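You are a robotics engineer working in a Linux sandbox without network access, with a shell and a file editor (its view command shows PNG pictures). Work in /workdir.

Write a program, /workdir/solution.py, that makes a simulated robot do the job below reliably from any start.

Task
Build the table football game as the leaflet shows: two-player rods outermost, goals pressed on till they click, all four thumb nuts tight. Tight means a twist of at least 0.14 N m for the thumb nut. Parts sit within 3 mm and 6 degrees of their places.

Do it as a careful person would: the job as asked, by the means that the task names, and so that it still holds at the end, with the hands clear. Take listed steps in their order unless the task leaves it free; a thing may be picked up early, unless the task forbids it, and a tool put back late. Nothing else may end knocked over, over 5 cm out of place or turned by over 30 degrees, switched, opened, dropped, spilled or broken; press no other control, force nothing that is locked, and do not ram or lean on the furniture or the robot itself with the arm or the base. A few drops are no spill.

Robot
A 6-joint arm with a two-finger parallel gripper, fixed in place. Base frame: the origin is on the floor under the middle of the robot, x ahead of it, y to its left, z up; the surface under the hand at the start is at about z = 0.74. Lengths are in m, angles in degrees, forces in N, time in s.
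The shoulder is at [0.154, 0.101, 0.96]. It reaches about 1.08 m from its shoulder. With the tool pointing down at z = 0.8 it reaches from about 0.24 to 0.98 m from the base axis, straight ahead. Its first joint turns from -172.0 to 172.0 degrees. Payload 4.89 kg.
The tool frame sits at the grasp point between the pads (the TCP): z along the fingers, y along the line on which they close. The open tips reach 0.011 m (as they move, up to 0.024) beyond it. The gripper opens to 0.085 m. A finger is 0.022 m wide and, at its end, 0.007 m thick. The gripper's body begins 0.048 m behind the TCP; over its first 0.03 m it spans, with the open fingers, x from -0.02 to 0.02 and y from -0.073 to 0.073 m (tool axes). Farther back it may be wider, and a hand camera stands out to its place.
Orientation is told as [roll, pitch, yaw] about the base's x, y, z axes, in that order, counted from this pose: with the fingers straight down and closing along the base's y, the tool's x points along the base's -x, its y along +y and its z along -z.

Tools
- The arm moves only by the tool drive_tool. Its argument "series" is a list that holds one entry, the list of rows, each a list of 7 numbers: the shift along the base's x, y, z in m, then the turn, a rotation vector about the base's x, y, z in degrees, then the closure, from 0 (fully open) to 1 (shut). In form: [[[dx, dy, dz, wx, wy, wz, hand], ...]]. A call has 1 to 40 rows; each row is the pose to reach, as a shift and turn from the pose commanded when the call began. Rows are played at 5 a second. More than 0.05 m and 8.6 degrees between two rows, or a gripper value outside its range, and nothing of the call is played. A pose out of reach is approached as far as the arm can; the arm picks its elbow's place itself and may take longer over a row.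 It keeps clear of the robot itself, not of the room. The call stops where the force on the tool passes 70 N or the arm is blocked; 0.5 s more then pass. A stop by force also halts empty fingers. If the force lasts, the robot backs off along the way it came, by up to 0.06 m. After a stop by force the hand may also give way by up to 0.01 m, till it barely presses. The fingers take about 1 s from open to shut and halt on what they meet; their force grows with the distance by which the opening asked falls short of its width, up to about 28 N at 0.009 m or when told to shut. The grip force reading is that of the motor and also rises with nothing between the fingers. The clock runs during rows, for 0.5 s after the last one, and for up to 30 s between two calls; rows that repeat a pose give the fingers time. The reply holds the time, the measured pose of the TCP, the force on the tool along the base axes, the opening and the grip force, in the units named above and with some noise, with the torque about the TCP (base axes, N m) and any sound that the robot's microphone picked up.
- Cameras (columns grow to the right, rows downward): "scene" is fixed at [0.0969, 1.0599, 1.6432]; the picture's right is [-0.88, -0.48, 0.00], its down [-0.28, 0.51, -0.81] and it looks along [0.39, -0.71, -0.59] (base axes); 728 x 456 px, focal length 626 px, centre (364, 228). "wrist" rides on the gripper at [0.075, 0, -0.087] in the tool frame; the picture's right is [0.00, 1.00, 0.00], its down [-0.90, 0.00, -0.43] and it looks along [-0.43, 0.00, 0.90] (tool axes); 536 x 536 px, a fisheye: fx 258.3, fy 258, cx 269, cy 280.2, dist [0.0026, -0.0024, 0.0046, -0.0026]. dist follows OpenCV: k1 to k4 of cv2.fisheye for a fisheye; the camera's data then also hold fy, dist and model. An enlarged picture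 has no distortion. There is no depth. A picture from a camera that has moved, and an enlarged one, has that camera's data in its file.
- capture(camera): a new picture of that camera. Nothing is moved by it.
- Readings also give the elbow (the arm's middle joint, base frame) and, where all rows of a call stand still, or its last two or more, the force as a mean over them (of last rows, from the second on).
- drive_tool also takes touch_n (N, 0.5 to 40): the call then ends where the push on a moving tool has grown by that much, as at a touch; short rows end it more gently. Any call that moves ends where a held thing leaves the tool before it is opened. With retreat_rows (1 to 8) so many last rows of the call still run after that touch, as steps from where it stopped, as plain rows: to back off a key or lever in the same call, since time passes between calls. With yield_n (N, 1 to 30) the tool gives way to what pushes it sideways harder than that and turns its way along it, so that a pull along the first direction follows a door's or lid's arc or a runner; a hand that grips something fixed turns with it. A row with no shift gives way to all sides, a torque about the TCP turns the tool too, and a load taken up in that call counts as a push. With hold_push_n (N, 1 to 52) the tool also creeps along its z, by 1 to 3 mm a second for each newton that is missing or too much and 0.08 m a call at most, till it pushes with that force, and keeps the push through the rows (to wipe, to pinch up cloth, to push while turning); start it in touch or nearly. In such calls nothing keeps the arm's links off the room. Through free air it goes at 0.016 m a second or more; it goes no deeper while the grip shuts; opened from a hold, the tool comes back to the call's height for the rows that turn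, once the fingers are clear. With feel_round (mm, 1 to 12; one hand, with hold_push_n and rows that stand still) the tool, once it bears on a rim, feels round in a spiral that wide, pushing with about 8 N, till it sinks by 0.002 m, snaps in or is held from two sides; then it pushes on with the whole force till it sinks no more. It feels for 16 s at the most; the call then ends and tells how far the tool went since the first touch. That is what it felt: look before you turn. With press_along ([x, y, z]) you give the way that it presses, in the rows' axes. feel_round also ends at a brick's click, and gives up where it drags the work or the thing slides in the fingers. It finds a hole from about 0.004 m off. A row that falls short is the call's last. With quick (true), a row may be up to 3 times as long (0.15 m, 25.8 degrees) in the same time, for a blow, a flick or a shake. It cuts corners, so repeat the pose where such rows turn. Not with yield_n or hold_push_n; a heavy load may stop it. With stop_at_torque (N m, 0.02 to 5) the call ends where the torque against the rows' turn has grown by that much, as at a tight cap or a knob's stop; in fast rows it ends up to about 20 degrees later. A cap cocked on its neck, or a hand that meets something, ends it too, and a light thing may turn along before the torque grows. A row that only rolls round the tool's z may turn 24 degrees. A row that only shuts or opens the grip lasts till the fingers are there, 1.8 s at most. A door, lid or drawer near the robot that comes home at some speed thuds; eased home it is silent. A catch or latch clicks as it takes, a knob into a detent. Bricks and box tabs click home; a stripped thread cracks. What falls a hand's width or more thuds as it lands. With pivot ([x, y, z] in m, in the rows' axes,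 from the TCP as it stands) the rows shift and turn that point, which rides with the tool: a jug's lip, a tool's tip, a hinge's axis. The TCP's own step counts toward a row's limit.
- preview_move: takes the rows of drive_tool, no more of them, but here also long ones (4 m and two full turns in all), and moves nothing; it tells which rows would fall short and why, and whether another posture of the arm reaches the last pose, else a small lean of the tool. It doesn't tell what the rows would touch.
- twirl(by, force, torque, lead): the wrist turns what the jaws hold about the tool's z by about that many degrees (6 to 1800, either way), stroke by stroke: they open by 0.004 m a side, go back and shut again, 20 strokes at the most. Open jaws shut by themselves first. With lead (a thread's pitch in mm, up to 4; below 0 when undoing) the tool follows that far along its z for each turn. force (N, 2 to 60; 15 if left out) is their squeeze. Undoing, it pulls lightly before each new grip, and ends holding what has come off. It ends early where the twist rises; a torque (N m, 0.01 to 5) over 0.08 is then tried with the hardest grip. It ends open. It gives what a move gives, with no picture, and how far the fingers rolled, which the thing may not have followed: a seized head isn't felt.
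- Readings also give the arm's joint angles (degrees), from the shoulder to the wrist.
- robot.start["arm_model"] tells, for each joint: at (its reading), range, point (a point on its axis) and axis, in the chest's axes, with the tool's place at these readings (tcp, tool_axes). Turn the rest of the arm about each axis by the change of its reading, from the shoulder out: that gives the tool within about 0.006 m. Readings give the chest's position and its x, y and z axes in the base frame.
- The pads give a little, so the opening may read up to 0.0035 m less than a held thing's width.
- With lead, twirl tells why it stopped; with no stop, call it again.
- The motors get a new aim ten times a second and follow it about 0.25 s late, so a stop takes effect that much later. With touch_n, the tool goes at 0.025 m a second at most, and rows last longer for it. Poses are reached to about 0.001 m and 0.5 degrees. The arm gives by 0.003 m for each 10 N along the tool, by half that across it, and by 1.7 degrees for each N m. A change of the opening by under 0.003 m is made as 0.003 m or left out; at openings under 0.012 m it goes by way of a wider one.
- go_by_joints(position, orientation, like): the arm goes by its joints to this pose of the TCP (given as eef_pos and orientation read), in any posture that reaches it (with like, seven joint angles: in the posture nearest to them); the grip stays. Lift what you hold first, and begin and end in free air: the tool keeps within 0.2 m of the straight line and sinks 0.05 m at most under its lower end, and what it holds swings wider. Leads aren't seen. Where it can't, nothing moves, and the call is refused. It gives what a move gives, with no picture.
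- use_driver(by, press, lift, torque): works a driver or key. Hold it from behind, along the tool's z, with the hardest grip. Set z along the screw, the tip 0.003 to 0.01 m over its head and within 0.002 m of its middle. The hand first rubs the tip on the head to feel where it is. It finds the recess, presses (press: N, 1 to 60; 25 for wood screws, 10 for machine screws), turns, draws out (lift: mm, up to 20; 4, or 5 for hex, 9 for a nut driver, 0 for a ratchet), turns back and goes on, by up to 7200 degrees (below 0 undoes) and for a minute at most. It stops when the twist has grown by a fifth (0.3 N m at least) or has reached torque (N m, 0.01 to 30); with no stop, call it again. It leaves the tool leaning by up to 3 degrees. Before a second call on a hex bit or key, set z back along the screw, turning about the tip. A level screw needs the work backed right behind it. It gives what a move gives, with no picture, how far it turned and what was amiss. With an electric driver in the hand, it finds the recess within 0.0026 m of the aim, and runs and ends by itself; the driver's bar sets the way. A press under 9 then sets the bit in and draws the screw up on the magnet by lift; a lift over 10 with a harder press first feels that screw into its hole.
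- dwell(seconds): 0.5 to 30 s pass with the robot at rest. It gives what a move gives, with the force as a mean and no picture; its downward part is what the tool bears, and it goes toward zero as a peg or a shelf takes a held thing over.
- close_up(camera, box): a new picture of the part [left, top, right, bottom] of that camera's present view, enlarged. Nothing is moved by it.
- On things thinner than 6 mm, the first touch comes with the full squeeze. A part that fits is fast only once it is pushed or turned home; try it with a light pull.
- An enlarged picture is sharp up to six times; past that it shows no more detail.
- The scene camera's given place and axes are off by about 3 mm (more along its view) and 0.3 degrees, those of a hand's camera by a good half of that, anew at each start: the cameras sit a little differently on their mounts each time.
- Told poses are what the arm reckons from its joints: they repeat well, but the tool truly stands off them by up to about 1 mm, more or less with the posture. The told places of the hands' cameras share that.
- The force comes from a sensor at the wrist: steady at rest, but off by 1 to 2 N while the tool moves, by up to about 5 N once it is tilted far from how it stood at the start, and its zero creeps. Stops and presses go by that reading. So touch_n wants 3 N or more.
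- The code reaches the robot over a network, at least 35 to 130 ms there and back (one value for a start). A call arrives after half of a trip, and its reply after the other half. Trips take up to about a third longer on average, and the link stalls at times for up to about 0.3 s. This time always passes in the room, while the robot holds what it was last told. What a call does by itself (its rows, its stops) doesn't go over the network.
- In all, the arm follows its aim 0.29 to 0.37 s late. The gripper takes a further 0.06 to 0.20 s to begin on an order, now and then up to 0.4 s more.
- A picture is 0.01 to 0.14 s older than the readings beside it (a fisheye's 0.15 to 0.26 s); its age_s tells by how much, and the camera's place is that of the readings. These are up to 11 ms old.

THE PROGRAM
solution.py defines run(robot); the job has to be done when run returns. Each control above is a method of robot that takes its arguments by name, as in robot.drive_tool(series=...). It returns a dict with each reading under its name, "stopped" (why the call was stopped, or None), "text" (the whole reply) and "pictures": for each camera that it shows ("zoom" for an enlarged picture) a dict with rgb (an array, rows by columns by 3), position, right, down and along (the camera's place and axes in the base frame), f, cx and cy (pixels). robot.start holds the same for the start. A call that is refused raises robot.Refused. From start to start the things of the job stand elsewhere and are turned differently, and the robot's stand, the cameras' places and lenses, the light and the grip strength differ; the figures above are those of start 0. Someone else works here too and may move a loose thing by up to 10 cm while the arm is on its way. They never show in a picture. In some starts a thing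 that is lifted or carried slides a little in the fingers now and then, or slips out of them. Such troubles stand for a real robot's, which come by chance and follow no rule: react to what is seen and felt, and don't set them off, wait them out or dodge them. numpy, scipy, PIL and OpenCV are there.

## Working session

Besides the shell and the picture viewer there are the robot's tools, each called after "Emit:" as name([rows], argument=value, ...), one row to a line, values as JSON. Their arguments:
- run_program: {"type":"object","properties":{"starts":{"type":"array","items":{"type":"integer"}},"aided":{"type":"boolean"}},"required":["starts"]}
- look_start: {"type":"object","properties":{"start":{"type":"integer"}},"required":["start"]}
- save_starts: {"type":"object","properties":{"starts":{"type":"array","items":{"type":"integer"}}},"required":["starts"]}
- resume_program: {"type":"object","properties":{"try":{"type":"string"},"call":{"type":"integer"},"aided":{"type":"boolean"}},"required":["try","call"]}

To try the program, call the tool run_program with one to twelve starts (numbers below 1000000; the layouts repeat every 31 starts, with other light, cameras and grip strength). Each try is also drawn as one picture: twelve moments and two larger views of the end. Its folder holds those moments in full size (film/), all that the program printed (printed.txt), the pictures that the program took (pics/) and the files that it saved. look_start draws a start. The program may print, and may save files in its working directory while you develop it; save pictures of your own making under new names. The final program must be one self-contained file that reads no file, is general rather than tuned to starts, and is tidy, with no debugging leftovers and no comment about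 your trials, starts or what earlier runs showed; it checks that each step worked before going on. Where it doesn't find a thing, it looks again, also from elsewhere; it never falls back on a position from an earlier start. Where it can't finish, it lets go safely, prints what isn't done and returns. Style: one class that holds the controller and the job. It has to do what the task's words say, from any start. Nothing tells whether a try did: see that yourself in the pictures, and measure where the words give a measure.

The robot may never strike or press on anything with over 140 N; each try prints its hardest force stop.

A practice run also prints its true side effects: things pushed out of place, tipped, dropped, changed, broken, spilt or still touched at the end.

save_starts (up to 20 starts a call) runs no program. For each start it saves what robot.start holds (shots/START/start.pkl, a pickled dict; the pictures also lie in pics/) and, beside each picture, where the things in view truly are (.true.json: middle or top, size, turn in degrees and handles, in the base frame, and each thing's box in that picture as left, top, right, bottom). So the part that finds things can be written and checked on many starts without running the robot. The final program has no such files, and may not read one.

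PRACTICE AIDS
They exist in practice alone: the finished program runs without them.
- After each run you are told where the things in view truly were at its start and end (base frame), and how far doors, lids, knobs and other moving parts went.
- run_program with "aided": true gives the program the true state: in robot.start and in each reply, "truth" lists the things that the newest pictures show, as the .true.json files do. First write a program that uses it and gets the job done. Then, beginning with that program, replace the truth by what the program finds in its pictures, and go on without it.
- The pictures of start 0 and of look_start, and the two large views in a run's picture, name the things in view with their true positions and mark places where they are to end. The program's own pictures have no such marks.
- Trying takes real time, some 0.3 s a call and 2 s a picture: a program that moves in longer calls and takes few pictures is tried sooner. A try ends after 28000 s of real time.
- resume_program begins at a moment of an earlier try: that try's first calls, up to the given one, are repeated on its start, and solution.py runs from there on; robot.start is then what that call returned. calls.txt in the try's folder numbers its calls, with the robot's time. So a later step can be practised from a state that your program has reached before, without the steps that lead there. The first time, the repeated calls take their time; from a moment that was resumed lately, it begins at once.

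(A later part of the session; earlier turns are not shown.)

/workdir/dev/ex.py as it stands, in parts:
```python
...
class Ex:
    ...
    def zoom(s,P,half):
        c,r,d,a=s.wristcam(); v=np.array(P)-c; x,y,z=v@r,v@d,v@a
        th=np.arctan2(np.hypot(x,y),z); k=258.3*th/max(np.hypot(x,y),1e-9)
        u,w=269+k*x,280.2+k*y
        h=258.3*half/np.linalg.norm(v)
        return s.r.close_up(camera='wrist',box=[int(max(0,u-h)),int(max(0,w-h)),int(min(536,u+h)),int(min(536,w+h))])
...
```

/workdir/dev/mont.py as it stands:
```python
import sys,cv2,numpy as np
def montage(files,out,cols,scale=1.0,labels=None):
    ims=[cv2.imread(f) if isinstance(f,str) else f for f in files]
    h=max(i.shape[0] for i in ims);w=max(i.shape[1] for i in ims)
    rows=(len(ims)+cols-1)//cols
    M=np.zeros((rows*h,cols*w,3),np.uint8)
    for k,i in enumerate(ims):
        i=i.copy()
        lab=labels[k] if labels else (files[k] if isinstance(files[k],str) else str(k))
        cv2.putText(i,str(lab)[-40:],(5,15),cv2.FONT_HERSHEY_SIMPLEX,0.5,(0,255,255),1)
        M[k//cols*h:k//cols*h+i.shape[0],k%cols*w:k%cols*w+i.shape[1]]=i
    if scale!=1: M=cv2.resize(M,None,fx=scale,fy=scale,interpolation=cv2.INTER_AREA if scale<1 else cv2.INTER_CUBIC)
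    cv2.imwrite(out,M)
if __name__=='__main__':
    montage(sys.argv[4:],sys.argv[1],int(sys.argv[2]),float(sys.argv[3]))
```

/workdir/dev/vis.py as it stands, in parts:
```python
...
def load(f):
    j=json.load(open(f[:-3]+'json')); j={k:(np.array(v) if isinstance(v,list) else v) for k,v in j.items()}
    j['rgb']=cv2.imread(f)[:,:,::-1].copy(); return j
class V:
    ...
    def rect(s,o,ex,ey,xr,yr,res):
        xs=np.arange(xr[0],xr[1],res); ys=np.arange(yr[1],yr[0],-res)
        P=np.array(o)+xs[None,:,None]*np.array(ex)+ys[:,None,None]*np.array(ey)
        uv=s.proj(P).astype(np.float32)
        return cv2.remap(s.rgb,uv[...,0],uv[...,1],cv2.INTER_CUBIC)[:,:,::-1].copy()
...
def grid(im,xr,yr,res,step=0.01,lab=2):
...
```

Emit:
run_program(starts=[0])

```text
start 0: the program ran to its end; ended at 59 s after 39 calls; force stops 0; side effects: none; picture: runs/008_start0/film.png
truly, at the start (base frame, m): end wall middle [0.977, -0.25, 0.768], turned 8.0 degrees; side wall middle [0.644, -0.556, 0.773], turned -13.0 degrees; top rail middle [0.62, -0.663, 0.769], turned -13.0 degrees; red score bar middle [0.654, 0.386, 0.753], turned 87.0 degrees; small white ball middle [0.81, 0.277, 0.75], turned 122.0 degrees; end wall middle [0.49, -0.129, 0.768], turned 156.0 degrees; side wall middle [0.632, -0.61, 0.773], turned -13.0 degrees; top rail middle [0.608, -0.716, 0.769], turned -13.0 degrees; blue score bar middle [0.487, 0.428, 0.753], turned -164.0 degrees; small white ball middle [0.785, 0.382, 0.762], turned -95.0 degrees; red two-player rod middle [0.626, 0.142, 0.78], turned -86.0 degrees; blue three-player rod middle [0.62, 0.242, 0.78], turned -86.0 degrees; red three-player rod middle [0.629, 0.092, 0.78], turned -86.0 degrees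; blue two-player rod middle [0.667, 0.443, 0.771], turned -92.0 degrees; red goal middle [0.359, 0.271, 0.757], turned 43.0 degrees; blue goal middle [0.669, 0.311, 0.757], turned -88.0 degrees
truly, at the end (base frame, m): side wall middle [0.644, -0.556, 0.773], turned -13.0 degrees; top rail middle [0.62, -0.663, 0.769], turned -13.0 degrees; red score bar middle [0.654, 0.386, 0.753], turned 87.0 degrees; small white ball middle [0.81, 0.277, 0.75], turned 122.0 degrees; end wall middle [0.49, -0.129, 0.768], turned 156.0 degrees; side wall middle [0.632, -0.61, 0.773], turned -13.0 degrees; top rail middle [0.608, -0.716, 0.769], turned -13.0 degrees; blue score bar middle [0.487, 0.428, 0.753], turned -164.0 degrees; small white ball middle [0.785, 0.382, 0.762], turned -95.0 degrees; red two-player rod middle [0.626, 0.142, 0.78], turned -86.0 degrees; blue three-player rod middle [0.62, 0.242, 0.78], turned -86.0 degrees; red three-player rod middle [0.629, 0.092, 0.78], turned -86.0 degrees; blue two-player rod middle [0.667, 0.443, 0.771], turned -92.0 degrees; red goal middle [0.359, 0.271, 0.757], turned 43.0 degrees; blue goal middle [0.669, 0.311, 0.757], turned -88.0 degrees; thumb nut middle [0.812, -0.143, 0.746], turned 6.0 degrees
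goal 5.5 [0.4018, 0.3112, 0.8582] [-0.1, 10.0, 43.2] F [-0.1, 0.0, 0.3] T [0.03, -0.03, 0.04] w 0.0853 0.0 None
goal 9.2 [0.3732, 0.2558, 0.8723] [0.1, -10.0, -46.8] F [0.2, 0.2, -0.3] T [-0.03, 0.04, 0.0] w 0.0853 0.1 None
goal 12.1 [0.6679, 0.3412, 0.8699] [-0.2, -34.9, -87.8] F [-0.1, 0.6, -0.2] T [-0.09, -0.03, 0.03] w 0.0853 0.2 None
score 18.0 [0.431, 0.4119, 0.8552] [0.0, -49.8, 16.1] F [0.5, -0.8, -1.2] T [0.12, -0.05, 0.06] w 0.0853 0.2 None
score 20.9 [0.5437, 0.4442, 0.8545] [-0.2, 10.0, 15.9] F [0.2, 0.3, -0.3] T [-0.04, 0.0, 0.01] w 0.0853 0.0 None
hand 0.0 31.0 [0.5003, 0.4493, 0.9999] [0.1, -39.0, 123.4] F [-1.0, -0.6, -0.4] T [0.1, -0.11, -0.11] w 0.0853 0.0 None
hand 0.5 33.7 [0.5001, 0.4498, 0.9999] [0.1, -39.1, 123.4] F [-1.2, -0.3, -0.4] T [0.07, -0.12, -0.09] w 0.0425 0.0 None
hand 0.9 36.3 [0.5001, 0.4498, 0.9999] [0.1, -39.1, 123.4] F [-1.0, -0.5, -0.1] T [0.06, -0.11, -0.09] w 0.0085 0.1 None
side 40.3 [0.5001, 0.4496, 0.9999] [39.1, 0.3, 33.6] F [-1.1, -0.6, -0.1] T [0.09, -0.11, -0.12] w 0.0853 0.2 None
0.1 0.0772 0.0 41.7
0.2 0.068 0.1 42.8
0.3 0.0598 0.0 44.0
0.4 0.0513 0.1 45.4
0.5 0.0432 0.0 46.6
0.6 0.034 0.0 48.0
0.7 0.0252 0.1 49.2
0.8 0.0173 0.1 50.6
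0.9 0.0082 0.1 51.8
1.0 0.0 21.8 52.9
0.8 0.0167 0.0 54.3
0.6 0.034 0.1 55.7
0.4 0.0507 0.1 57.1
0.2 0.068 0.1 58.5
```

```bash
cd /workdir && f=($(ls runs/008_start0/pics/*zoom.png)); g=($(ls runs/007_start0/pics/*zoom.png)); echo ${#f[@]}; python3 - <<'E'
import sys; sys.path.insert(0,'dev')
from vis import *
import re
fs=sorted(glob.glob('runs/008_start0/pics/*zoom.png'))[-4:]
L=[l for l in open('runs/008_start0/printed.txt') if l.startswith('hand') or l.startswith('side')]
ims=[]
for f,l in zip(fs,L):
    a=re.findall(r'\[([^\]]*)\]',l); p=np.array(eval(a[0])); R=Rot.from_euler('xyz',eval(a[1]),degrees=True).as_matrix()@np.diag([-1.,1,-1])
    xr=(-.11,.11); yr=(-.19,.04)
    ims.append(grid(V(f).rect(p,R[:,0] if l[0]=='s' else R[:,1],R[:,2],xr,yr,.0005),xr,yr,.0005))
cv2.imwrite('dev/m1.png',np.hstack(ims))
E
python3 dev/mont.py dev/m2.png 5 0.6 ${f[@]:0:6} ${g[@]:20:2} ${g[@]:26:2}
```

```text
10
```

View /workdir/dev/m1.png

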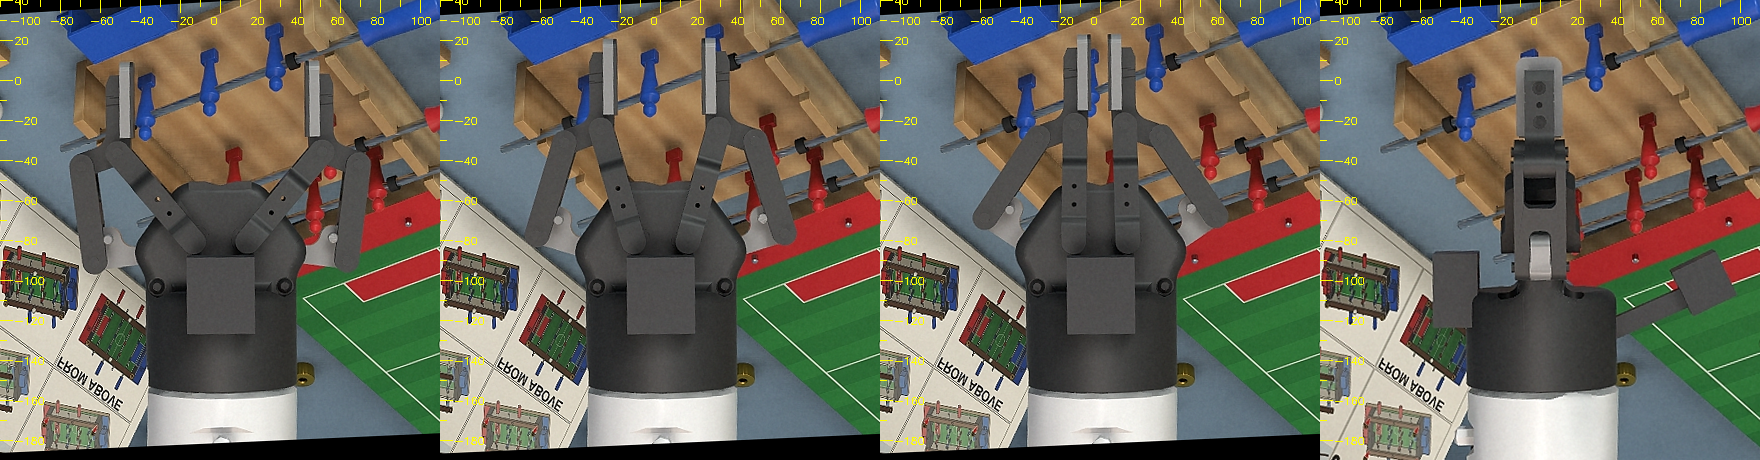

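View /workdir/dev/m2.png

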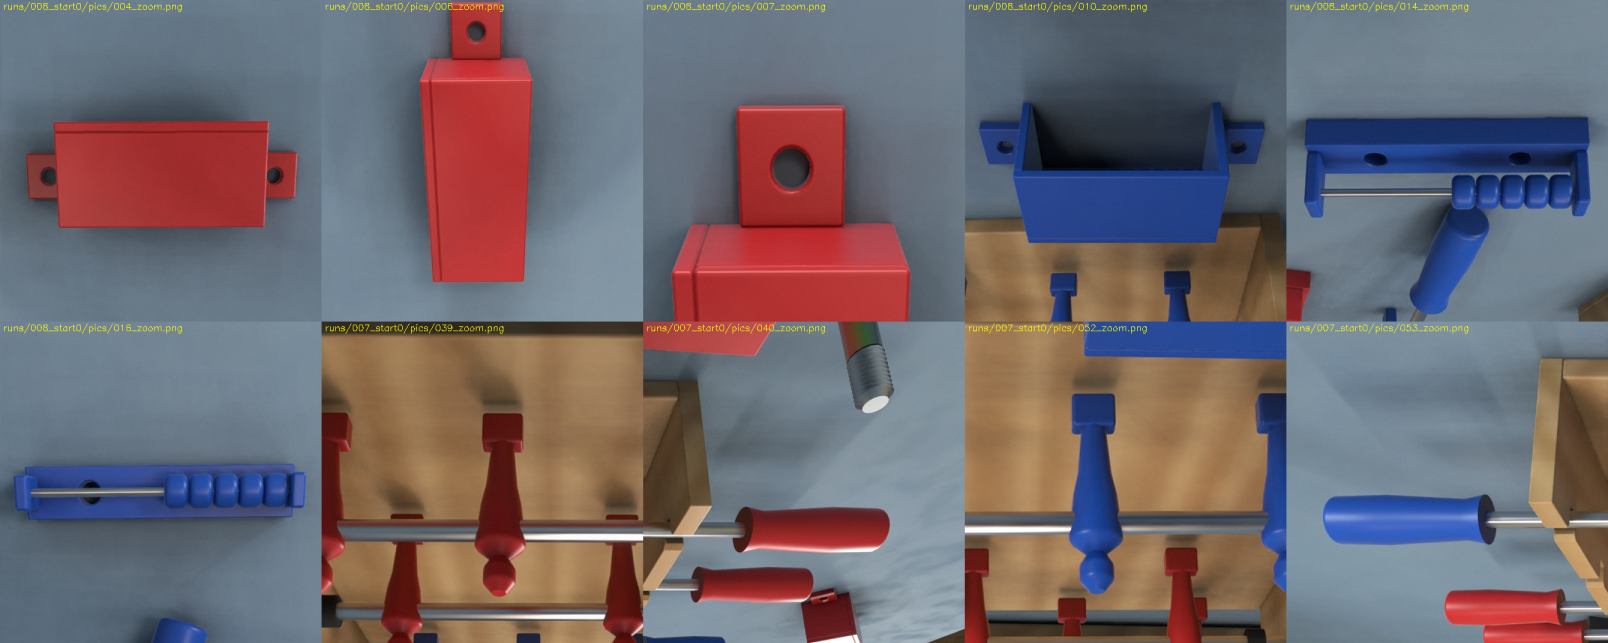

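```bash
cd /workdir && python3 - <<'E'
import sys; sys.path.insert(0,'dev')
from vis import *
def C(f):
    v=V(f); v.c=v.c+v.R@np.array([1.39,.44,-.56])*1e-3; v.R=v.R@Rot.from_euler('z',.067,degrees=True).as_matrix(); return v
def ax(y): return Rot.from_euler('z',y,degrees=True).as_matrix().T
def R(f,o,ex,ey,xr,yr,res,step=.005):
    im=C(f).rect(o,ex,ey,xr,yr,res)
    return grid(im,xr,yr,res,step,2)
def pad(ims,axis):
    m=max(i.shape[1-axis] for i in ims)
    return np.concatenate([np.pad(i,[(0,0),(0,m-i.shape[1]),(0,0)] if axis==0 else [(0,m-i.shape[0]),(0,0),(0,0)]) for i in ims],axis)
r7=sorted(glob.glob('runs/007_start0/pics/*zoom.png')); r8=sorted(glob.glob('runs/008_start0/pics/*zoom.png'))
x,y,z=ax(-86)
a=R('runs/005_start0/pics/058_zoom.png',[0.629,0.092,0.786],y,-x,(-.15,.15),(-.015,.065),.0002)
b=pad([R(r7[26],[0.62,0.242,0.78],y,z,(-.005,.065),(-.032,.032),.0002),R(r7[27],[0.62,0.242,0.78],y,z,(-.15,-.06),(-.02,.032),.0002)],1)
x,y,z=ax(16)
c=pad([R(r8[5],[0.487,0.428,0.748],y,-x,(-.05,.05),(-.02,.02),.0002),R(r8[4],np.array([0.487,0.428,0.74]),y,z,(-.05,.05),(-.012,.035),.0002),R(r8[4],np.array([0.487,0.428,0.74])-x*.008,y,z,(-.05,.05),(-.005,.035),.0002)],1)
x,y,z=ax(43)
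d=pad([R(r8[0],[0.359,0.271,0.774],y,-x,(-.055,.055),(-.022,.022),.0002),R(r8[0],[0.359,0.271,0.744],y,-x,(-.055,.055),(-.022,.022),.0002),R(r8[2],[0.359,0.271,0.744],y,-x,(.02,.06),(-.022,.022),.0002)],1)
cv2.imwrite('dev/m1.png',pad([a,b,c,d],0))
E
```

```text
(no output)
```

View /workdir/dev/m1.png

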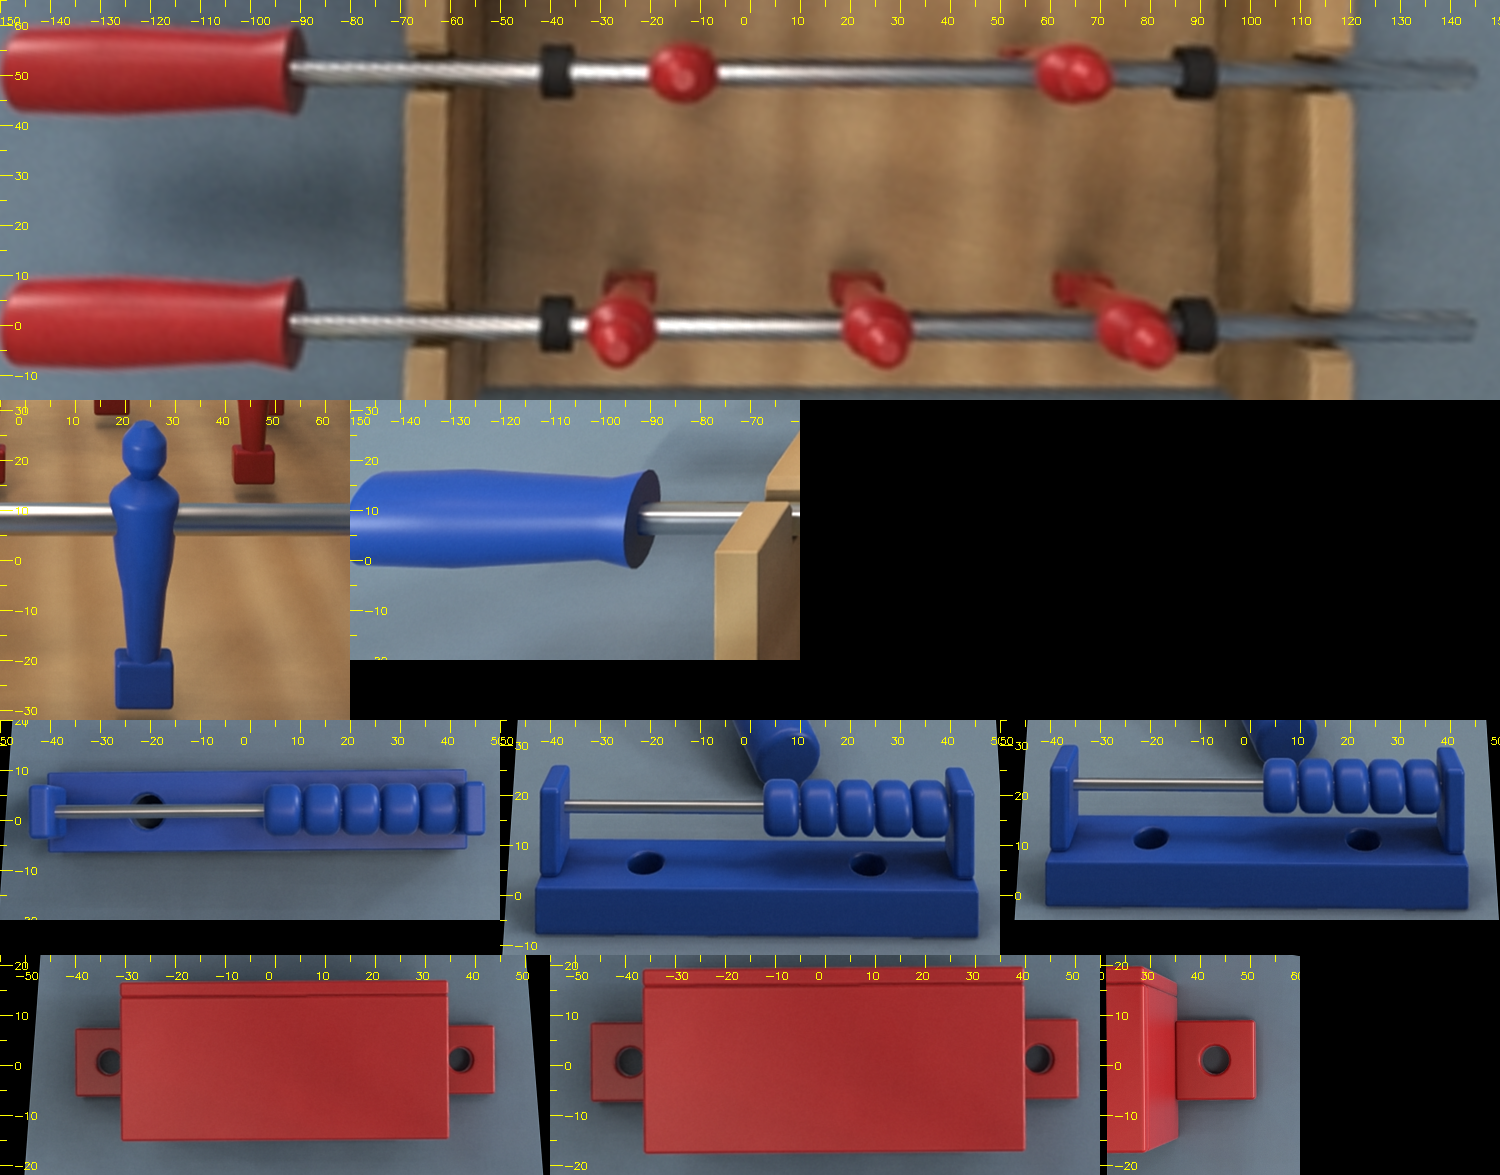

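```bash
cd /workdir && mkdir -p src && cat > src/a_geometry.py <<'E'
"""Builds the table football game of the leaflet.

Every part is known by a small solid model. The hand's camera finds a part by
its colour and outline and then fits the model's edges to the picture. A held
part and its seat are measured in the same way before they are put together.
Poses are 4 x 4 matrices; the models are written in mm, all else is in m.
"""
import itertools
from types import SimpleNamespace as Record

import cv2
import numpy as np
from scipy.optimize import least_squares
from scipy.spatial import ConvexHull
from scipy.spatial.transform import Rotation

MM = 0.001
X, Y, Z = np.eye(3)


# ------------------------------------------------------------------ poses

def shift(x=0.0, y=0.0, z=0.0):
    pose = np.eye(4)
    pose[:3, 3] = x, y, z
    return pose


def turn(axes, *degrees):
    pose = np.eye(4)
    pose[:3, :3] = Rotation.from_euler(axes, np.squeeze(degrees), degrees=True).as_matrix()
    return pose


def small_motion(step):
    """The pose given by a shift and a rotation vector (radians)."""
    pose = shift(*step[:3])
    pose[:3, :3] = Rotation.from_rotvec(step[3:]).as_matrix()
    return pose


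def motion_of(pose):
    return np.r_[pose[:3, 3], Rotation.from_matrix(pose[:3, :3]).as_rotvec()]


def inverse(pose):
    result = np.eye(4)
    result[:3, :3] = pose[:3, :3].T
    result[:3, 3] = -pose[:3, :3].T @ pose[:3, 3]
    return result


def carry(pose, points):
    return np.asarray(points) @ pose[:3, :3].T + pose[:3, 3]


def unit(vectors):
    return vectors / np.maximum(np.linalg.norm(vectors, axis=-1, keepdims=True), 1e-12)


def heading(vector):
    return np.degrees(np.arctan2(vector[1], vector[0]))


def wrap(degrees):
    return (degrees + 180) % 360 - 180


def apart(first, second):
    """Distance and angle (degrees) between two poses."""
    step = motion_of(inverse(first) @ second)
    return np.linalg.norm(step[:3]), np.degrees(np.linalg.norm(step[3:]))


# ----------------------------------------------------------------- models

def model(colour=None):
    """An empty model: convex solids, fixed edges and the outlines of round bodies."""
    return Record(colour=colour, solids=[], edges=[], rounds=[])


def add_solid(shape, corners, coloured=True):
    corners = np.array(corners, float) * MM
    planes = np.unique(ConvexHull(corners).equations.round(7), axis=0)
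    shape.solids.append(Record(corners=corners, planes=planes, coloured=coloured))


def add_edge(shape, start, end, bright_left=False, seam=False):
    start, end = np.array(start, float), np.array(end, float)
    length = np.linalg.norm(end - start)
    for share in np.linspace(0, 1, max(1, int(length / 1.5)) + 2)[1:-1]:
        point = start + share * (end - start)
        shape.edges.append([*point * MM, *(end - start) / length, bright_left, seam])


def add_circle(shape, middle, radius, axis=Z, bright_left=False, sense=1):
    first, second = np.roll(axis, 1), np.roll(axis, 2) * sense
    for angle in np.linspace(0, 2 * np.pi, max(16, int(4 * radius)), endpoint=False):
        point = middle + radius * (np.cos(angle) * first + np.sin(angle) * second)
        along = np.cos(angle) * second - np.sin(angle) * first
        shape.edges.append([*point * MM, *along, bright_left, False])


def add_box(shape, xs, ys, zs, coloured=True, edges=True):
    corners = np.array(list(itertools.product(xs, ys, zs)), float)
    add_solid(shape, corners, coloured)
    for start, end in itertools.combinations(corners, 2):
        if edges and np.count_nonzero(start != end) == 1:
            add_edge(shape, start, end, seam=True)


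def add_round(shape, origin, axis, profile, coloured=True, rims=(), outline=True):
    """A convex body of revolution; the profile lists (place along the axis, radius)."""
    angles = np.linspace(0, 2 * np.pi, 12, endpoint=False)
    ring = np.outer(np.cos(angles), np.roll(axis, 1)) + np.outer(np.sin(angles), np.roll(axis, 2))
    add_solid(shape, np.vstack([origin + at * axis + r * ring for at, r in profile]), coloured)
    for (at0, r0), (at1, r1) in zip(profile, profile[1:]) if outline else ():
        for share in np.linspace(0, 1, max(1, int(abs(at1 - at0) / 1.5)) + 2)[1:-1]:
            middle = origin + (at0 + share * (at1 - at0)) * axis
            shape.rounds.append([*middle * MM, *axis, (r0 + share * (r1 - r0)) * MM,
                                 (r1 - r0) / (at1 - at0)])
    for index in rims:
        add_circle(shape, origin + profile[index][0] * axis, profile[index][1], axis)


def depth_in(shape, points):
    """How deep the points lie in the model; outside, minus their rough distance to it."""
    heights = points @ shape.planes[..., :3].reshape(-1, 3).T + shape.planes[..., 3].ravel()
    return -heights.reshape(len(points), *shape.planes.shape[:2]).max(2).min(1)


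def finish(shape, rests=()):
    """Packs the model into arrays and drops the seams between boxes that adjoin."""
    most = max(len(solid.planes) for solid in shape.solids)
    shape.planes = np.array([np.resize(solid.planes, (most, 4)) for solid in shape.solids])
    shape.corners = np.vstack([solid.corners for solid in shape.solids])
    shape.middle = (shape.corners.min(0) + shape.corners.max(0)) / 2
    shape.radius = np.linalg.norm(shape.corners - shape.middle, axis=1).max()
    edges = np.array(shape.edges, float).reshape(-1, 8)
    first, second = np.roll(edges[:, 3:6], 1, 1), np.roll(edges[:, 3:6], 2, 1)
    filled = sum(depth_in(shape, edges[:, :3] + 0.2 * MM * (a * first + b * second)) > 0
                 for a in (-1, 1) for b in (-1, 1)) if len(edges) else np.zeros(0)
    shape.edges = edges[(edges[:, 7] == 0) | (filled % 2 == 1), :7]
    shape.rounds = np.array(shape.rounds, float).reshape(-1, 8)
    shape.rests = [shift(z=-carry(rest, shape.corners)[:, 2].min()) @ rest for rest in rests]
    return shape
E
cat > src/b_models.py <<'E'


UPRIGHT = np.eye(4)
BOARD, WALL, RAIL = 20, 50, 10          # heights
STUD_X, STUD_Y, STUD_TOP = 144, 88, 72
PIN_X, PIN_Y = 176, 41
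NOTCHES, NOTCH_DEPTH = (-96, -32, 32, 96), 9
ROD_HEIGHT = WALL - NOTCH_DEPTH + 3


def pitch_model(a=129.3, b=78.4, p=98.6, q=41.4, r=23.3, w=0.8):
    """The board: x from the red end to the blue one, z = 0 on its top."""
    shape = model('green')
    add_box(shape, (-155, 155), (-102, 102), (-BOARD, 0), edges=False)
    lines = [((0, -b), (0, b))]
    for s in (-1, 1):
        add_box(shape, (155 * s, 195 * s), (-102, 102), (-BOARD, 0), coloured=False, edges=False)
        lines += [((-a, b * s), (a, b * s)), ((a * s, -b), (a * s, b)), ((p * s, -q), (p * s, q)),
                  ((p * s, q), (a * s, q)), ((p * s, -q), (a * s, -q))]
        add_circle(shape, np.zeros(3), r + w * s, bright_left=True, sense=s)
        for t in (-1, 1):
            add_round(shape, np.array([STUD_X * s, STUD_Y * t, 0]), Z, [(0, 3), (STUD_TOP, 3)],
                      coloured=False, outline=False)
    for line in lines:
        for start, end in (line, line[::-1]):
            start, end = np.array([*start, 0.0]), np.array([*end, 0.0])
            along = unit(end - start)
            aside = w * np.cross(along, Z)
            add_edge(shape, start + aside + 2 * along, end + aside - 2 * along, bright_left=True)
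    return finish(shape, [UPRIGHT])


def end_wall_model(g0=83.25, g1=92.75, gx=6, mouth=30, mouth_top=34, hole=4, peg=22, hy=STUD_Y):
    """Along y, standing on z = 0; the grooves for the side walls face +x."""
    shape = model('black')
    add_box(shape, (-11, 11), (-mouth, mouth), (mouth_top, WALL))
    for s in (-1, 1):
        add_box(shape, (-11, 11), (mouth * s, g0 * s), (0, WALL))
        add_box(shape, (-11, gx), (g0 * s, g1 * s), (0, WALL))
        add_box(shape, (-11, 11), (g1 * s, 102 * s), (0, WALL))
        add_round(shape, peg * s * Y, Z, [(WALL, 3), (WALL + 6, 3)], coloured=False, rims=[1])
        for z in (0, WALL):
            add_circle(shape, np.array([0, hy * s, z]), hole)
    return finish(shape, [UPRIGHT, turn('y', 90), turn('y', -90)])


def side_wall_model(n1=32, n2=96, half=3.75, depth=NOTCH_DEPTH, c=2, length=138.5, t=4):
    """Along x, standing on z = 0."""
    shape = model('white')
    cuts = [-length] + [n + s * half for n in (-n2, -n1, n1, n2) for s in (-1, 1)] + [length]
    add_box(shape, (-length, length), (-t, t), (0, WALL - depth), edges=False)
    outline = [(length - 3, 0), (3 - length, 0), (-length, 3)]
    for left, right in zip(cuts[::2], cuts[1::2]):
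        add_box(shape, (left, right), (-t, t), (WALL - depth - 1, WALL), edges=False)
        outline += ([(left, WALL)] if left == -length else
                    [(left, WALL - depth), (left, WALL - c), (left + c, WALL)])
        outline += ([(right, WALL), (right, 3)] if right == length else
                    [(right - c, WALL), (right, WALL - c), (right, WALL - depth)])
    for (x0, z0), (x1, z1) in zip(outline, outline[1:] + outline[:1]):
        add_edge(shape, (x0, -t, z0), (x0, t, z0))
        for y in (-t, t):
            add_edge(shape, (x0, y, z0), (x1, y, z1))
    return finish(shape, [UPRIGHT, turn('x', 90)])


def rail_model(hx=STUD_X, hole=4, cup=6, length=156, t=11):
    """Along x, lying on z = 0."""
    shape = model('brown')
    add_box(shape, (-length, length), (-t, t), (0, RAIL))
    for z in (0, RAIL):
        for x, radius in ((-hx, hole), (0, cup), (hx, hole)):
            add_circle(shape, np.array([x, 0, z]), radius)
    return finish(shape, [UPRIGHT, turn('x', 90)])


def goal_model(colour, tab=4, tw=8, hy=PIN_Y, hole=2.9, half=33, t=3):
    """Along y, standing on z = 0; its mouth faces +x."""
    shape = model(colour)
    add_box(shape, (-16, 16), (t - half, half - t), (34 - t, 34))
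    add_box(shape, (-16, t - 16), (t - half, half - t), (0, 34 - t))
    for s in (-1, 1):
        add_box(shape, (-16, 16), ((half - t) * s, half * s), (0, 34))
        add_box(shape, (-tw, tw), (half * s, 49 * s), (0, tab))
        for z in (0, tab):
            add_circle(shape, np.array([0, hy * s, z]), hole)
    return finish(shape, [UPRIGHT, turn('y', 90), turn('y', -90), turn('y', 180)])


def score_bar_model(colour, h=10, hy=22, hole=3.5, post=38, pw=5, wire=20, bead=5, b0=4, step=7.6):
    """Along y, standing on z = 0; the beads are at +y."""
    shape = model(colour)
    add_box(shape, (-8, 8), (-42, 42), (0, h))
    for s in (-1, 1):
        add_box(shape, (-pw, pw), (post * s, 42 * s), (h, 26))
        for z in (0, h):
            add_circle(shape, np.array([0, hy * s, z]), hole)
    add_round(shape, wire * Z, Y, [(-post, 1.2), (b0 - 3, 1.2)], coloured=False)
    for k in range(5):
        add_round(shape, wire * Z + (b0 + k * step) * Y, Y,
                  [(-3.4, bead - 1.5), (-1.6, bead), (1.6, bead), (3.4, bead - 1.5)])
    return finish(shape, [UPRIGHT, turn('y', 90), turn('y', -90)])


def rod_model(colour, players, grip=-114, collar=63, foot=-34, head=21, fx=4, fy=5.5):
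    """Along y, its handle at -y; the origin is on the axis, between the players."""
    shape = model(colour)
    add_round(shape, np.zeros(3), Y, [(grip, 3), (120, 3)], coloured=False, rims=[1])
    add_round(shape, np.zeros(3), Y, [(-168, 7.5), (-166, 8.6), (-150, 9), (grip - 8, 7.7)], rims=[0])
    add_round(shape, np.zeros(3), Y, [(grip - 8, 7.7), (grip, 9)], rims=[1])
    for s in (-1, 1):
        add_round(shape, collar * s * Y, Y, [(-3, 5.3), (3, 5.3)], coloured=False, rims=[0, 1])
    for y in players:
        add_box(shape, (-fx, fx), (y - fy, y + fy), (foot, foot + 9))
        add_round(shape, y * Y, Z, [(foot + 9, 3), (-2, 5.8), (5, 6.6), (10, 2.5)])
        add_round(shape, y * Y, Z, [(10, 2.5), (head - 8, 4.3), (head - 4, 4.3), (head, 1.5)])
    standing = turn('x', 13) if len(players) == 2 else UPRIGHT
    return finish(shape, [standing, turn('y', 90), turn('y', -90)])


def nut_model(r=10, h=12, bore=4.2):
    shape = model('brass')
    add_round(shape, np.zeros(3), Z, [(0, r), (h, r)], rims=[0, 1])
    for z in (0, h):
        add_circle(shape, z * Z, bore)
    return finish(shape, [UPRIGHT, turn('x', 90)])


def ball_model():
    shape = model('white')
    angles = np.radians(np.arange(-80, 81, 10))
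    add_round(shape, np.zeros(3), Z, list(zip(10 * np.sin(angles), 10 * np.cos(angles))))
    return finish(shape, [UPRIGHT])
E
cat > src/c_vision.py <<'E'


# --------------------------------------------------------------- pictures

def view_of(picture, correction=np.eye(4)):
    """A picture with its camera's pose; the correction acts in the camera's own frame."""
    left, _, right = np.linalg.svd(np.array([picture[k] for k in ('right', 'down', 'along')]).T)
    told = shift(*picture['position'])
    told[:3, :3] = left @ right
    return Record(rgb=np.asarray(picture['rgb'], np.float32), told=told, pose=told @ correction,
                  focal=np.array([picture['f'], picture.get('fy', picture['f'])]),
                  centre=np.array([picture['cx'], picture['cy']]) - 0.5,
                  fisheye=picture.get('dist'), hiders=[], maps={})


def project(view, points):
    local = (points - view.pose[:3, 3]) @ view.pose[:3, :3]
    if view.fisheye is None:
        return local[..., :2] / np.maximum(local[..., 2:], 1e-4) * view.focal + view.centre
    off_axis = np.maximum(np.linalg.norm(local[..., :2], axis=-1, keepdims=True), 1e-9)
    angle = np.arctan2(off_axis, local[..., 2:])
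    angle = angle * np.polyval([*view.fisheye[::-1], 1], np.minimum(angle, 1.3) ** 2)
    return local[..., :2] / off_axis * angle * view.focal + view.centre


def in_picture(view, pixels, margin=0):
    size = np.array(view.rgb.shape[1::-1])
    inside = ((pixels >= margin) & (pixels <= size - 1 - margin)).all(-1)
    if view.fisheye is not None:
        inside &= np.linalg.norm(pixels - view.centre, axis=-1) < 1.08 * view.focal[0] - margin
    return inside


def sample(image, pixels, border=0):
    pixels = pixels.astype(np.float32)
    return cv2.remap(image, pixels[..., 0], pixels[..., 1], cv2.INTER_LINEAR,
                     borderValue=(border,) * 4)


def hidden(points, eye, shape, pose, grow=-0.15 * MM):
    """Which points the model hides from the eye."""
    back = inverse(pose)
    points, eye = carry(back, points), carry(back, eye)
    rays = eye - points
    nearest = np.clip(((shape.middle - points) * rays).sum(1) / (rays * rays).sum(1), 0, 1)
    near = np.linalg.norm(points + nearest[:, None] * rays - shape.middle, axis=1) < shape.radius + MM
    normals = shape.planes[..., :3].reshape(-1, 3).T
    size = (near.sum(), *shape.planes.shape[:2])
    height = (points[near] @ normals).reshape(size) + shape.planes[..., 3] - grow
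    rate = (rays[near] @ normals).reshape(size)
    rate[rate == 0] = 1e-12
    crossing = -height / rate
    enter = np.where(rate < 0, crossing, 0).max(2)
    leave = np.where(rate > 0, crossing, 1).min(2)
    near[near] = (np.maximum(enter, 0) < np.minimum(leave, 1)).any(1)
    return near


def visible_edges(view, shape, pose, hiders=(), most=700):
    """Points on the edges that the view shows: model place, direction and bright side."""
    eye = carry(inverse(pose), view.pose[:3, 3])
    edges = [shape.edges]
    middle, axis, radius, slope = np.split(shape.rounds, [3, 6, 7], axis=1)
    to_eye = eye - middle
    height = (to_eye * axis).sum(1, keepdims=True)
    across = to_eye - height * axis
    cosine = (radius + slope * height) / np.maximum(np.linalg.norm(across, axis=1, keepdims=True), 1e-9)
    for side in (-1, 1):
        outward = (cosine * unit(across)
                   + side * np.sqrt(np.maximum(1 - cosine ** 2, 0)) * np.cross(axis, unit(across)))
        outline = np.hstack([middle + radius * outward, unit(axis + slope * outward), 0 * radius])
        edges.append(outline[np.abs(cosine[:, 0]) < 0.98])
    edges = np.vstack(edges)
    edges = edges[in_picture(view, project(view, carry(pose, edges[:, :3])), 6)]
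    edges = edges[::len(edges) // (3 * most) + 1]
    edges = edges[~hidden(carry(pose, edges[:, :3]), view.pose[:3, 3], shape, pose)]
    edges = edges[::len(edges) // most + 1]
    for other, where in [*view.hiders, *hiders]:
        edges = edges[~hidden(carry(pose, edges[:, :3]), view.pose[:3, 3], other, where, 0.7 * MM)]
    return edges


def match_edges(view, pose, edges, reach):
    """Looks across each edge, up to the reach, for the step in the picture that belongs to it."""
    points = carry(pose, edges[:, :3])
    pixels = project(view, points)
    along = unit(project(view, points + 0.1 * MM * edges[:, 3:6] @ pose[:3, :3].T) - pixels)
    normal = along[:, ::-1] * [1, -1]
    gradient = np.stack([((project(view, points + 0.1 * MM * axis) - pixels) * normal).sum(1)
                         for axis in np.eye(3)], 1) / (0.1 * MM)
    scale = np.linalg.norm(gradient, axis=1)
    spread = np.clip(reach * scale, 1.5, 60)[:, None]
    steps = np.arange(-np.ceil(spread.max()) - 3, np.ceil(spread.max()) + 3.1, 0.5)
    line = pixels[:, None] + normal[:, None] * steps[:, None]
    profile = sum(sample(view.rgb, line + k * along[:, None]) for k in (-2, -1, 0, 1, 2)) / 5
    kernel = np.arange(-4, 5) * np.exp(-np.arange(-4, 5) ** 2 / 6)
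    slope = cv2.filter2D(np.sqrt(profile + 10) * 16, -1, kernel[None] / kernel[5:].sum())
    strength = np.where(edges[:, 6:] > 0, np.maximum(slope.min(2), 0),
                        np.sqrt((slope ** 2).mean(2)))
    strength *= in_picture(view, line, 3)
    peaks = (strength >= np.roll(strength, 1, 1)) & (strength > np.roll(strength, -1, 1))
    merit = peaks * (np.abs(steps) <= spread) * strength / (strength + 25) * np.exp(-(steps / spread) ** 2)
    best, rows = np.clip(merit.argmax(1), 1, len(steps) - 2), np.arange(len(edges))
    before, peak, after = (strength[rows, best + k] for k in (-1, 0, 1))
    offset = steps[best] + 0.25 * (after - before) / np.maximum(2 * peak - before - after, 1e-6)
    weight = np.clip((peak - 3) / 12, 0, 1) * (merit.max(1) > 0)
    return Record(points=points, pixels=pixels, normal=normal, gradient=gradient, scale=scale,
                  offset=np.where(weight > 0, offset, 0), weight=weight)


def fit(views, shape, pose, freedom, reach=3 * MM, hiders=(), axes=None):
    """Fits the model's edges to the views.

    The freedom tells how far the pose is expected to be off: mm along and degrees
    about the given axes (the model's own by default). Returns the pose, the share
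    of the visible edges that were met, and how many there were.
    """
    anchor = shift(*carry(pose, shape.middle))
    anchor[:3, :3] = (pose if axes is None else axes)[:3, :3]
    prior = np.diag(1 / np.r_[np.array(freedom[:3]) * MM, np.radians(freedom[3:])] ** 2)
    start, step, share, count = inverse(anchor) @ pose, np.zeros(6), 0.0, 0
    for stage in (1, 0.7, 0.5, 0.3, 0.2, 0.12, 0.08):
        frame = anchor @ small_motion(step)
        matches = []
        for view in views:
            edges = visible_edges(view, shape, frame @ start, hiders)
            if len(edges):
                matches.append(match_edges(view, frame @ start, edges, max(reach * stage, 0.5 * MM)))
        count = sum(len(match.points) for match in matches)
        if count < 12:
            return pose, 0.0, count
        points, gradient, scale, offset, weight = (
            np.concatenate([getattr(match, key) for match in matches])
            for key in ('points', 'gradient', 'scale', 'offset', 'weight'))
        gradient = gradient @ anchor[:3, :3]
        lever = (points - frame[:3, 3]) @ anchor[:3, :3]
        jacobian = np.hstack([gradient, np.cross(lever, gradient)])
        noise = np.hypot(0.5, 0.1 * MM * scale)
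        change = np.zeros(6)
        for _ in range(6):
            miss = offset - jacobian @ change
            tolerance = np.maximum(0.4 * reach * stage * scale, 1.5 * noise)
            trust = weight / (1 + (miss / tolerance) ** 2) ** 2 / noise ** 2 * min(1, 60 / count)
            change = np.linalg.solve(jacobian.T * trust @ jacobian + prior,
                                     jacobian.T @ (trust * offset) - prior @ step)
        moved = small_motion(np.r_[np.zeros(3), change[3:]]) @ small_motion(np.r_[np.zeros(3), step[3:]])
        step = np.r_[step[:3] + change[:3], motion_of(moved)[3:]]
        share = np.mean((weight > 0.15) & (np.abs(miss) < np.maximum(1.0, 0.35 * MM * scale)))
    return anchor @ small_motion(step) @ start, share, count
E
cat > dev/lib.py <<'E'
import sys,glob,json,pickle,time,os
sys.path.insert(0,'/workdir/dev')
_src=''.join(open(f).read() for f in sorted(glob.glob('/workdir/src/*.py')))
exec(compile(_src,'/workdir/dev/_all.py','exec'),globals()); open('/workdir/dev/_all.py','w').write(_src)
from vis import load
from mont import montage
np.set_printoptions(suppress=True,linewidth=160,precision=4)
def overlay(view,items,scale=1,hiders=()):
    im=cv2.resize(view.rgb[:,:,::-1].astype(np.uint8),None,fx=scale,fy=scale,interpolation=cv2.INTER_CUBIC)
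    for shape,pose in items:
        e=visible_edges(view,shape,pose,hiders,most=400)
        for u in (project(view,carry(pose,e[:,:3]))+.5)*scale-.5:
            cv2.circle(im,(int(round(u[0]*16)),int(round(u[1]*16))),12,(0,255,255),-1,cv2.LINE_AA,4)
    return im
def show(pose):
    return '(%.4f %.4f %.4f | %.2f %.2f %.2f)'%(*pose[:3,3],*Rotation.from_matrix(pose[:3,:3]).as_euler('xyz',degrees=True))
E
cat > dev/dims.py <<'E'
from lib import *
import inspect
H=small_motion(np.r_[1.39e-3,.44e-3,-.56e-3,0,0,np.radians(.067)])
r5=lambda n:f'/workdir/runs/005_start0/pics/{n:03d}_zoom.png'
r7=sorted(glob.glob('/workdir/runs/007_start0/pics/*zoom.png')); r8=sorted(glob.glob('/workdir/runs/008_start0/pics/*zoom.png'))
def dims(make,pose,groups,names,tag):
    p={k:v.default for k,v in inspect.signature(make).parameters.items() if k in names}
    G=[[view_of(load(f),H) for f in g] for g in groups]
    poses=[pose]*len(G)
    for it in range(4):
        sh=make(**p); A=[];b=[];w=[]
        for k,g in enumerate(G):
            poses[k],q,n=fit(g,sh,poses[k],[3,3,1,.3,.3,2],3*MM if it==0 else 1*MM)
            if it==3: print(tag,show(poses[k]),round(q,2),n)
            for v in g:
                e=visible_edges(v,sh,poses[k],most=2000)
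                if not len(e): continue
                m=match_edges(v,poses[k],e,(2,1.2,.6,.5)[it]*MM)
                J=np.zeros((len(e),len(p)+6*len(G)))
                from scipy.spatial import cKDTree
                for i,nm in enumerate(p):
                    e2=visible_edges(v,make(**{**p,nm:p[nm]+.05}),poses[k],most=100000)
                    d,ix=cKDTree(np.c_[e2[:,:3],e2[:,3:6]*.003]).query(np.c_[e[:,:3],e[:,3:6]*.003])
                    J[:,i]=np.clip((((e2[ix,:3]-e[:,:3])@poses[k][:3,:3].T)*m.gradient).sum(1)/m.scale/MM/.05,-5,5)*(d<1.2*MM)
                gn=m.gradient/m.scale[:,None]
                J[:,len(p)+6*k:len(p)+6*k+6]=np.c_[gn,np.cross((m.points-poses[k][:3,3])*10,gn)]
                A.append(J);b.append(m.offset/m.scale/MM);w.append(m.weight)
        A=np.vstack(A);b=np.concatenate(b);w=np.concatenate(w);x=np.zeros(A.shape[1])
        for _ in range(10):
            W=w/(1+((b-A@x)/(.6 if it<2 else .25))**2)**2
            x=np.linalg.solve(A.T*W@A+np.diag([.05]*len(p)+[1,1,10,10,10,1]*len(G)),A.T@(W*b))
        for i,nm in enumerate(p): p[nm]+=x[i]
    print(tag,{k:round(float(v),2) for k,v in p.items()})
    return [overlay(v,[(make(**p),P)]) for g,P in zip(G,poses) for v in g]
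from functools import partial
if __name__=='__main__':
  ims=[]
  ims+=dims(end_wall_model,shift(.49,-.129,.74)@turn('z',156),[[r5(4),r5(5),r5(6)],[r5(10),r5(11),r5(12)],[r5(15),r5(16),r5(17)]],'g0 g1 gx mouth mouth_top hole peg hy'.split(),'end')[3:6]
  ims+=dims(side_wall_model,shift(.644,-.556,.748)@turn('z',-13),[r7[8:11],[r5(75)],[r5(78)]],'n1 n2 half depth c length t'.split(),'side')[:3]
  ims+=dims(rail_model,shift(.62,-.663,.764)@turn('z',-13),[r7[14:17],r7[17:19]],'hx hole cup length t'.split(),'rail')[1:2]
  ims+=dims(partial(goal_model,'red'),shift(.359,.271,.74)@turn('z',43),[r8[0:1],r8[1:3],[r5(38)],[r5(36)]],'tab tw hy hole half'.split(),'goal')[3:4]
  ims+=dims(partial(score_bar_model,'blue'),shift(.487,.428,.74)@turn('z',16),[r8[4:5],r8[5:6],[r5(46)],[r5(48)]],'h hy hole post pw wire bead b0 step'.split(),'score')[2:3]
  ims+=dims(partial(rod_model,'blue',(-50,0,50)),shift(.62,.242,.786)@turn('z',-86)@shift(y=.024),[r7[26:28],[r5(58)],[r5(65)]],'grip collar foot head fx fy'.split(),'rod')[:2]
  ims+=dims(nut_model,shift(.812,-.143,.74),[r7[5:6],r7[6:7]],'r h bore'.split(),'nut')[:1]
  montage(ims,'/workdir/dev/m1.png',4,.75)
E
cd dev && time python3 dims.py
```

```text
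end (0.4889 -0.1286 0.7390 | 0.12 0.50 156.11) 0.94 376
end (0.4893 -0.1282 0.7383 | 0.06 0.16 156.02) 0.96 707
end (0.4885 -0.1285 0.7388 | 0.02 -0.22 156.06) 0.88 577
end {'g0': 83.6, 'g1': 92.74, 'gx': 6.07, 'mouth': 30.0, 'mouth_top': 31.62, 'hole': 3.79, 'peg': 22.03, 'hy': 88.22}
side (0.6432 -0.5551 0.7466 | -0.86 0.16 -12.64) 0.91 440
side (0.6435 -0.5546 0.7471 | -0.06 0.20 -12.56) 0.91 377
side (0.6431 -0.5550 0.7463 | -0.44 0.07 -12.58) 0.91 368
side {'n1': 32.08, 'n2': 95.91, 'half': 3.68, 'depth': 10.41, 'c': 1.85, 'length': 138.45, 't': 4.11}
rail (0.6195 -0.6618 0.7627 | 0.62 -0.00 -12.57) 0.95 334
rail (0.6188 -0.6635 0.7612 | -0.36 -0.64 -12.04) 1.0 247
rail {'hx': 145.19, 'hole': 3.82, 'cup': 6.03, 'length': 156.06, 't': 10.91}
goal (0.3570 0.2716 0.7391 | -0.04 0.09 43.40) 0.99 247
goal (0.3575 0.2715 0.7381 | 0.40 0.20 43.52) 1.0 422
goal (0.3587 0.2727 0.7367 | -0.34 0.02 43.22) 0.91 318
goal (0.3566 0.2719 0.7385 | -0.40 0.06 43.39) 0.99 269
goal {'tab': 3.68, 'tw': 8.03, 'hy': 41.21, 'hole': 2.86, 'half': 33.06}
score (0.4860 0.4290 0.7379 | -0.07 0.05 16.55) 0.92 413
score (0.4846 0.4288 0.7382 | -0.04 0.51 16.53) 0.96 332
score (0.4856 0.4286 0.7376 | -0.34 -0.04 16.36) 0.94 357
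score (0.4843 0.4299 0.7374 | -0.03 0.01 16.53) 0.93 395
score {'h': 8.77, 'hy': 22.15, 'hole': 3.58, 'post': 38.62, 'pw': 4.95, 'wire': 20.07, 'bead': 4.94, 'b0': 5.44, 'step': 7.35}
rod (0.6434 0.2448 0.7888 | -0.49 -0.07 -86.71) 0.71 396
rod (0.6432 0.2448 0.7858 | 0.02 0.06 -86.19) 0.77 673
rod (0.6425 0.2447 0.7872 | 0.23 0.25 -86.27) 0.72 626
rod {'grip': -113.97, 'collar': 62.79, 'foot': -32.97, 'head': 20.77, 'fx': 3.1, 'fy': 5.6}
nut (0.8087 -0.1420 0.7413 | -0.12 -0.23 -0.00) 0.95 92
nut (0.8101 -0.1422 0.7428 | -0.15 1.34 -0.03) 0.98 86
nut {'r': 10.11, 'h': 11.46, 'bore': 4.28}
real	0m18.745s
user	0m31.151s
sys	0m1.623s
```

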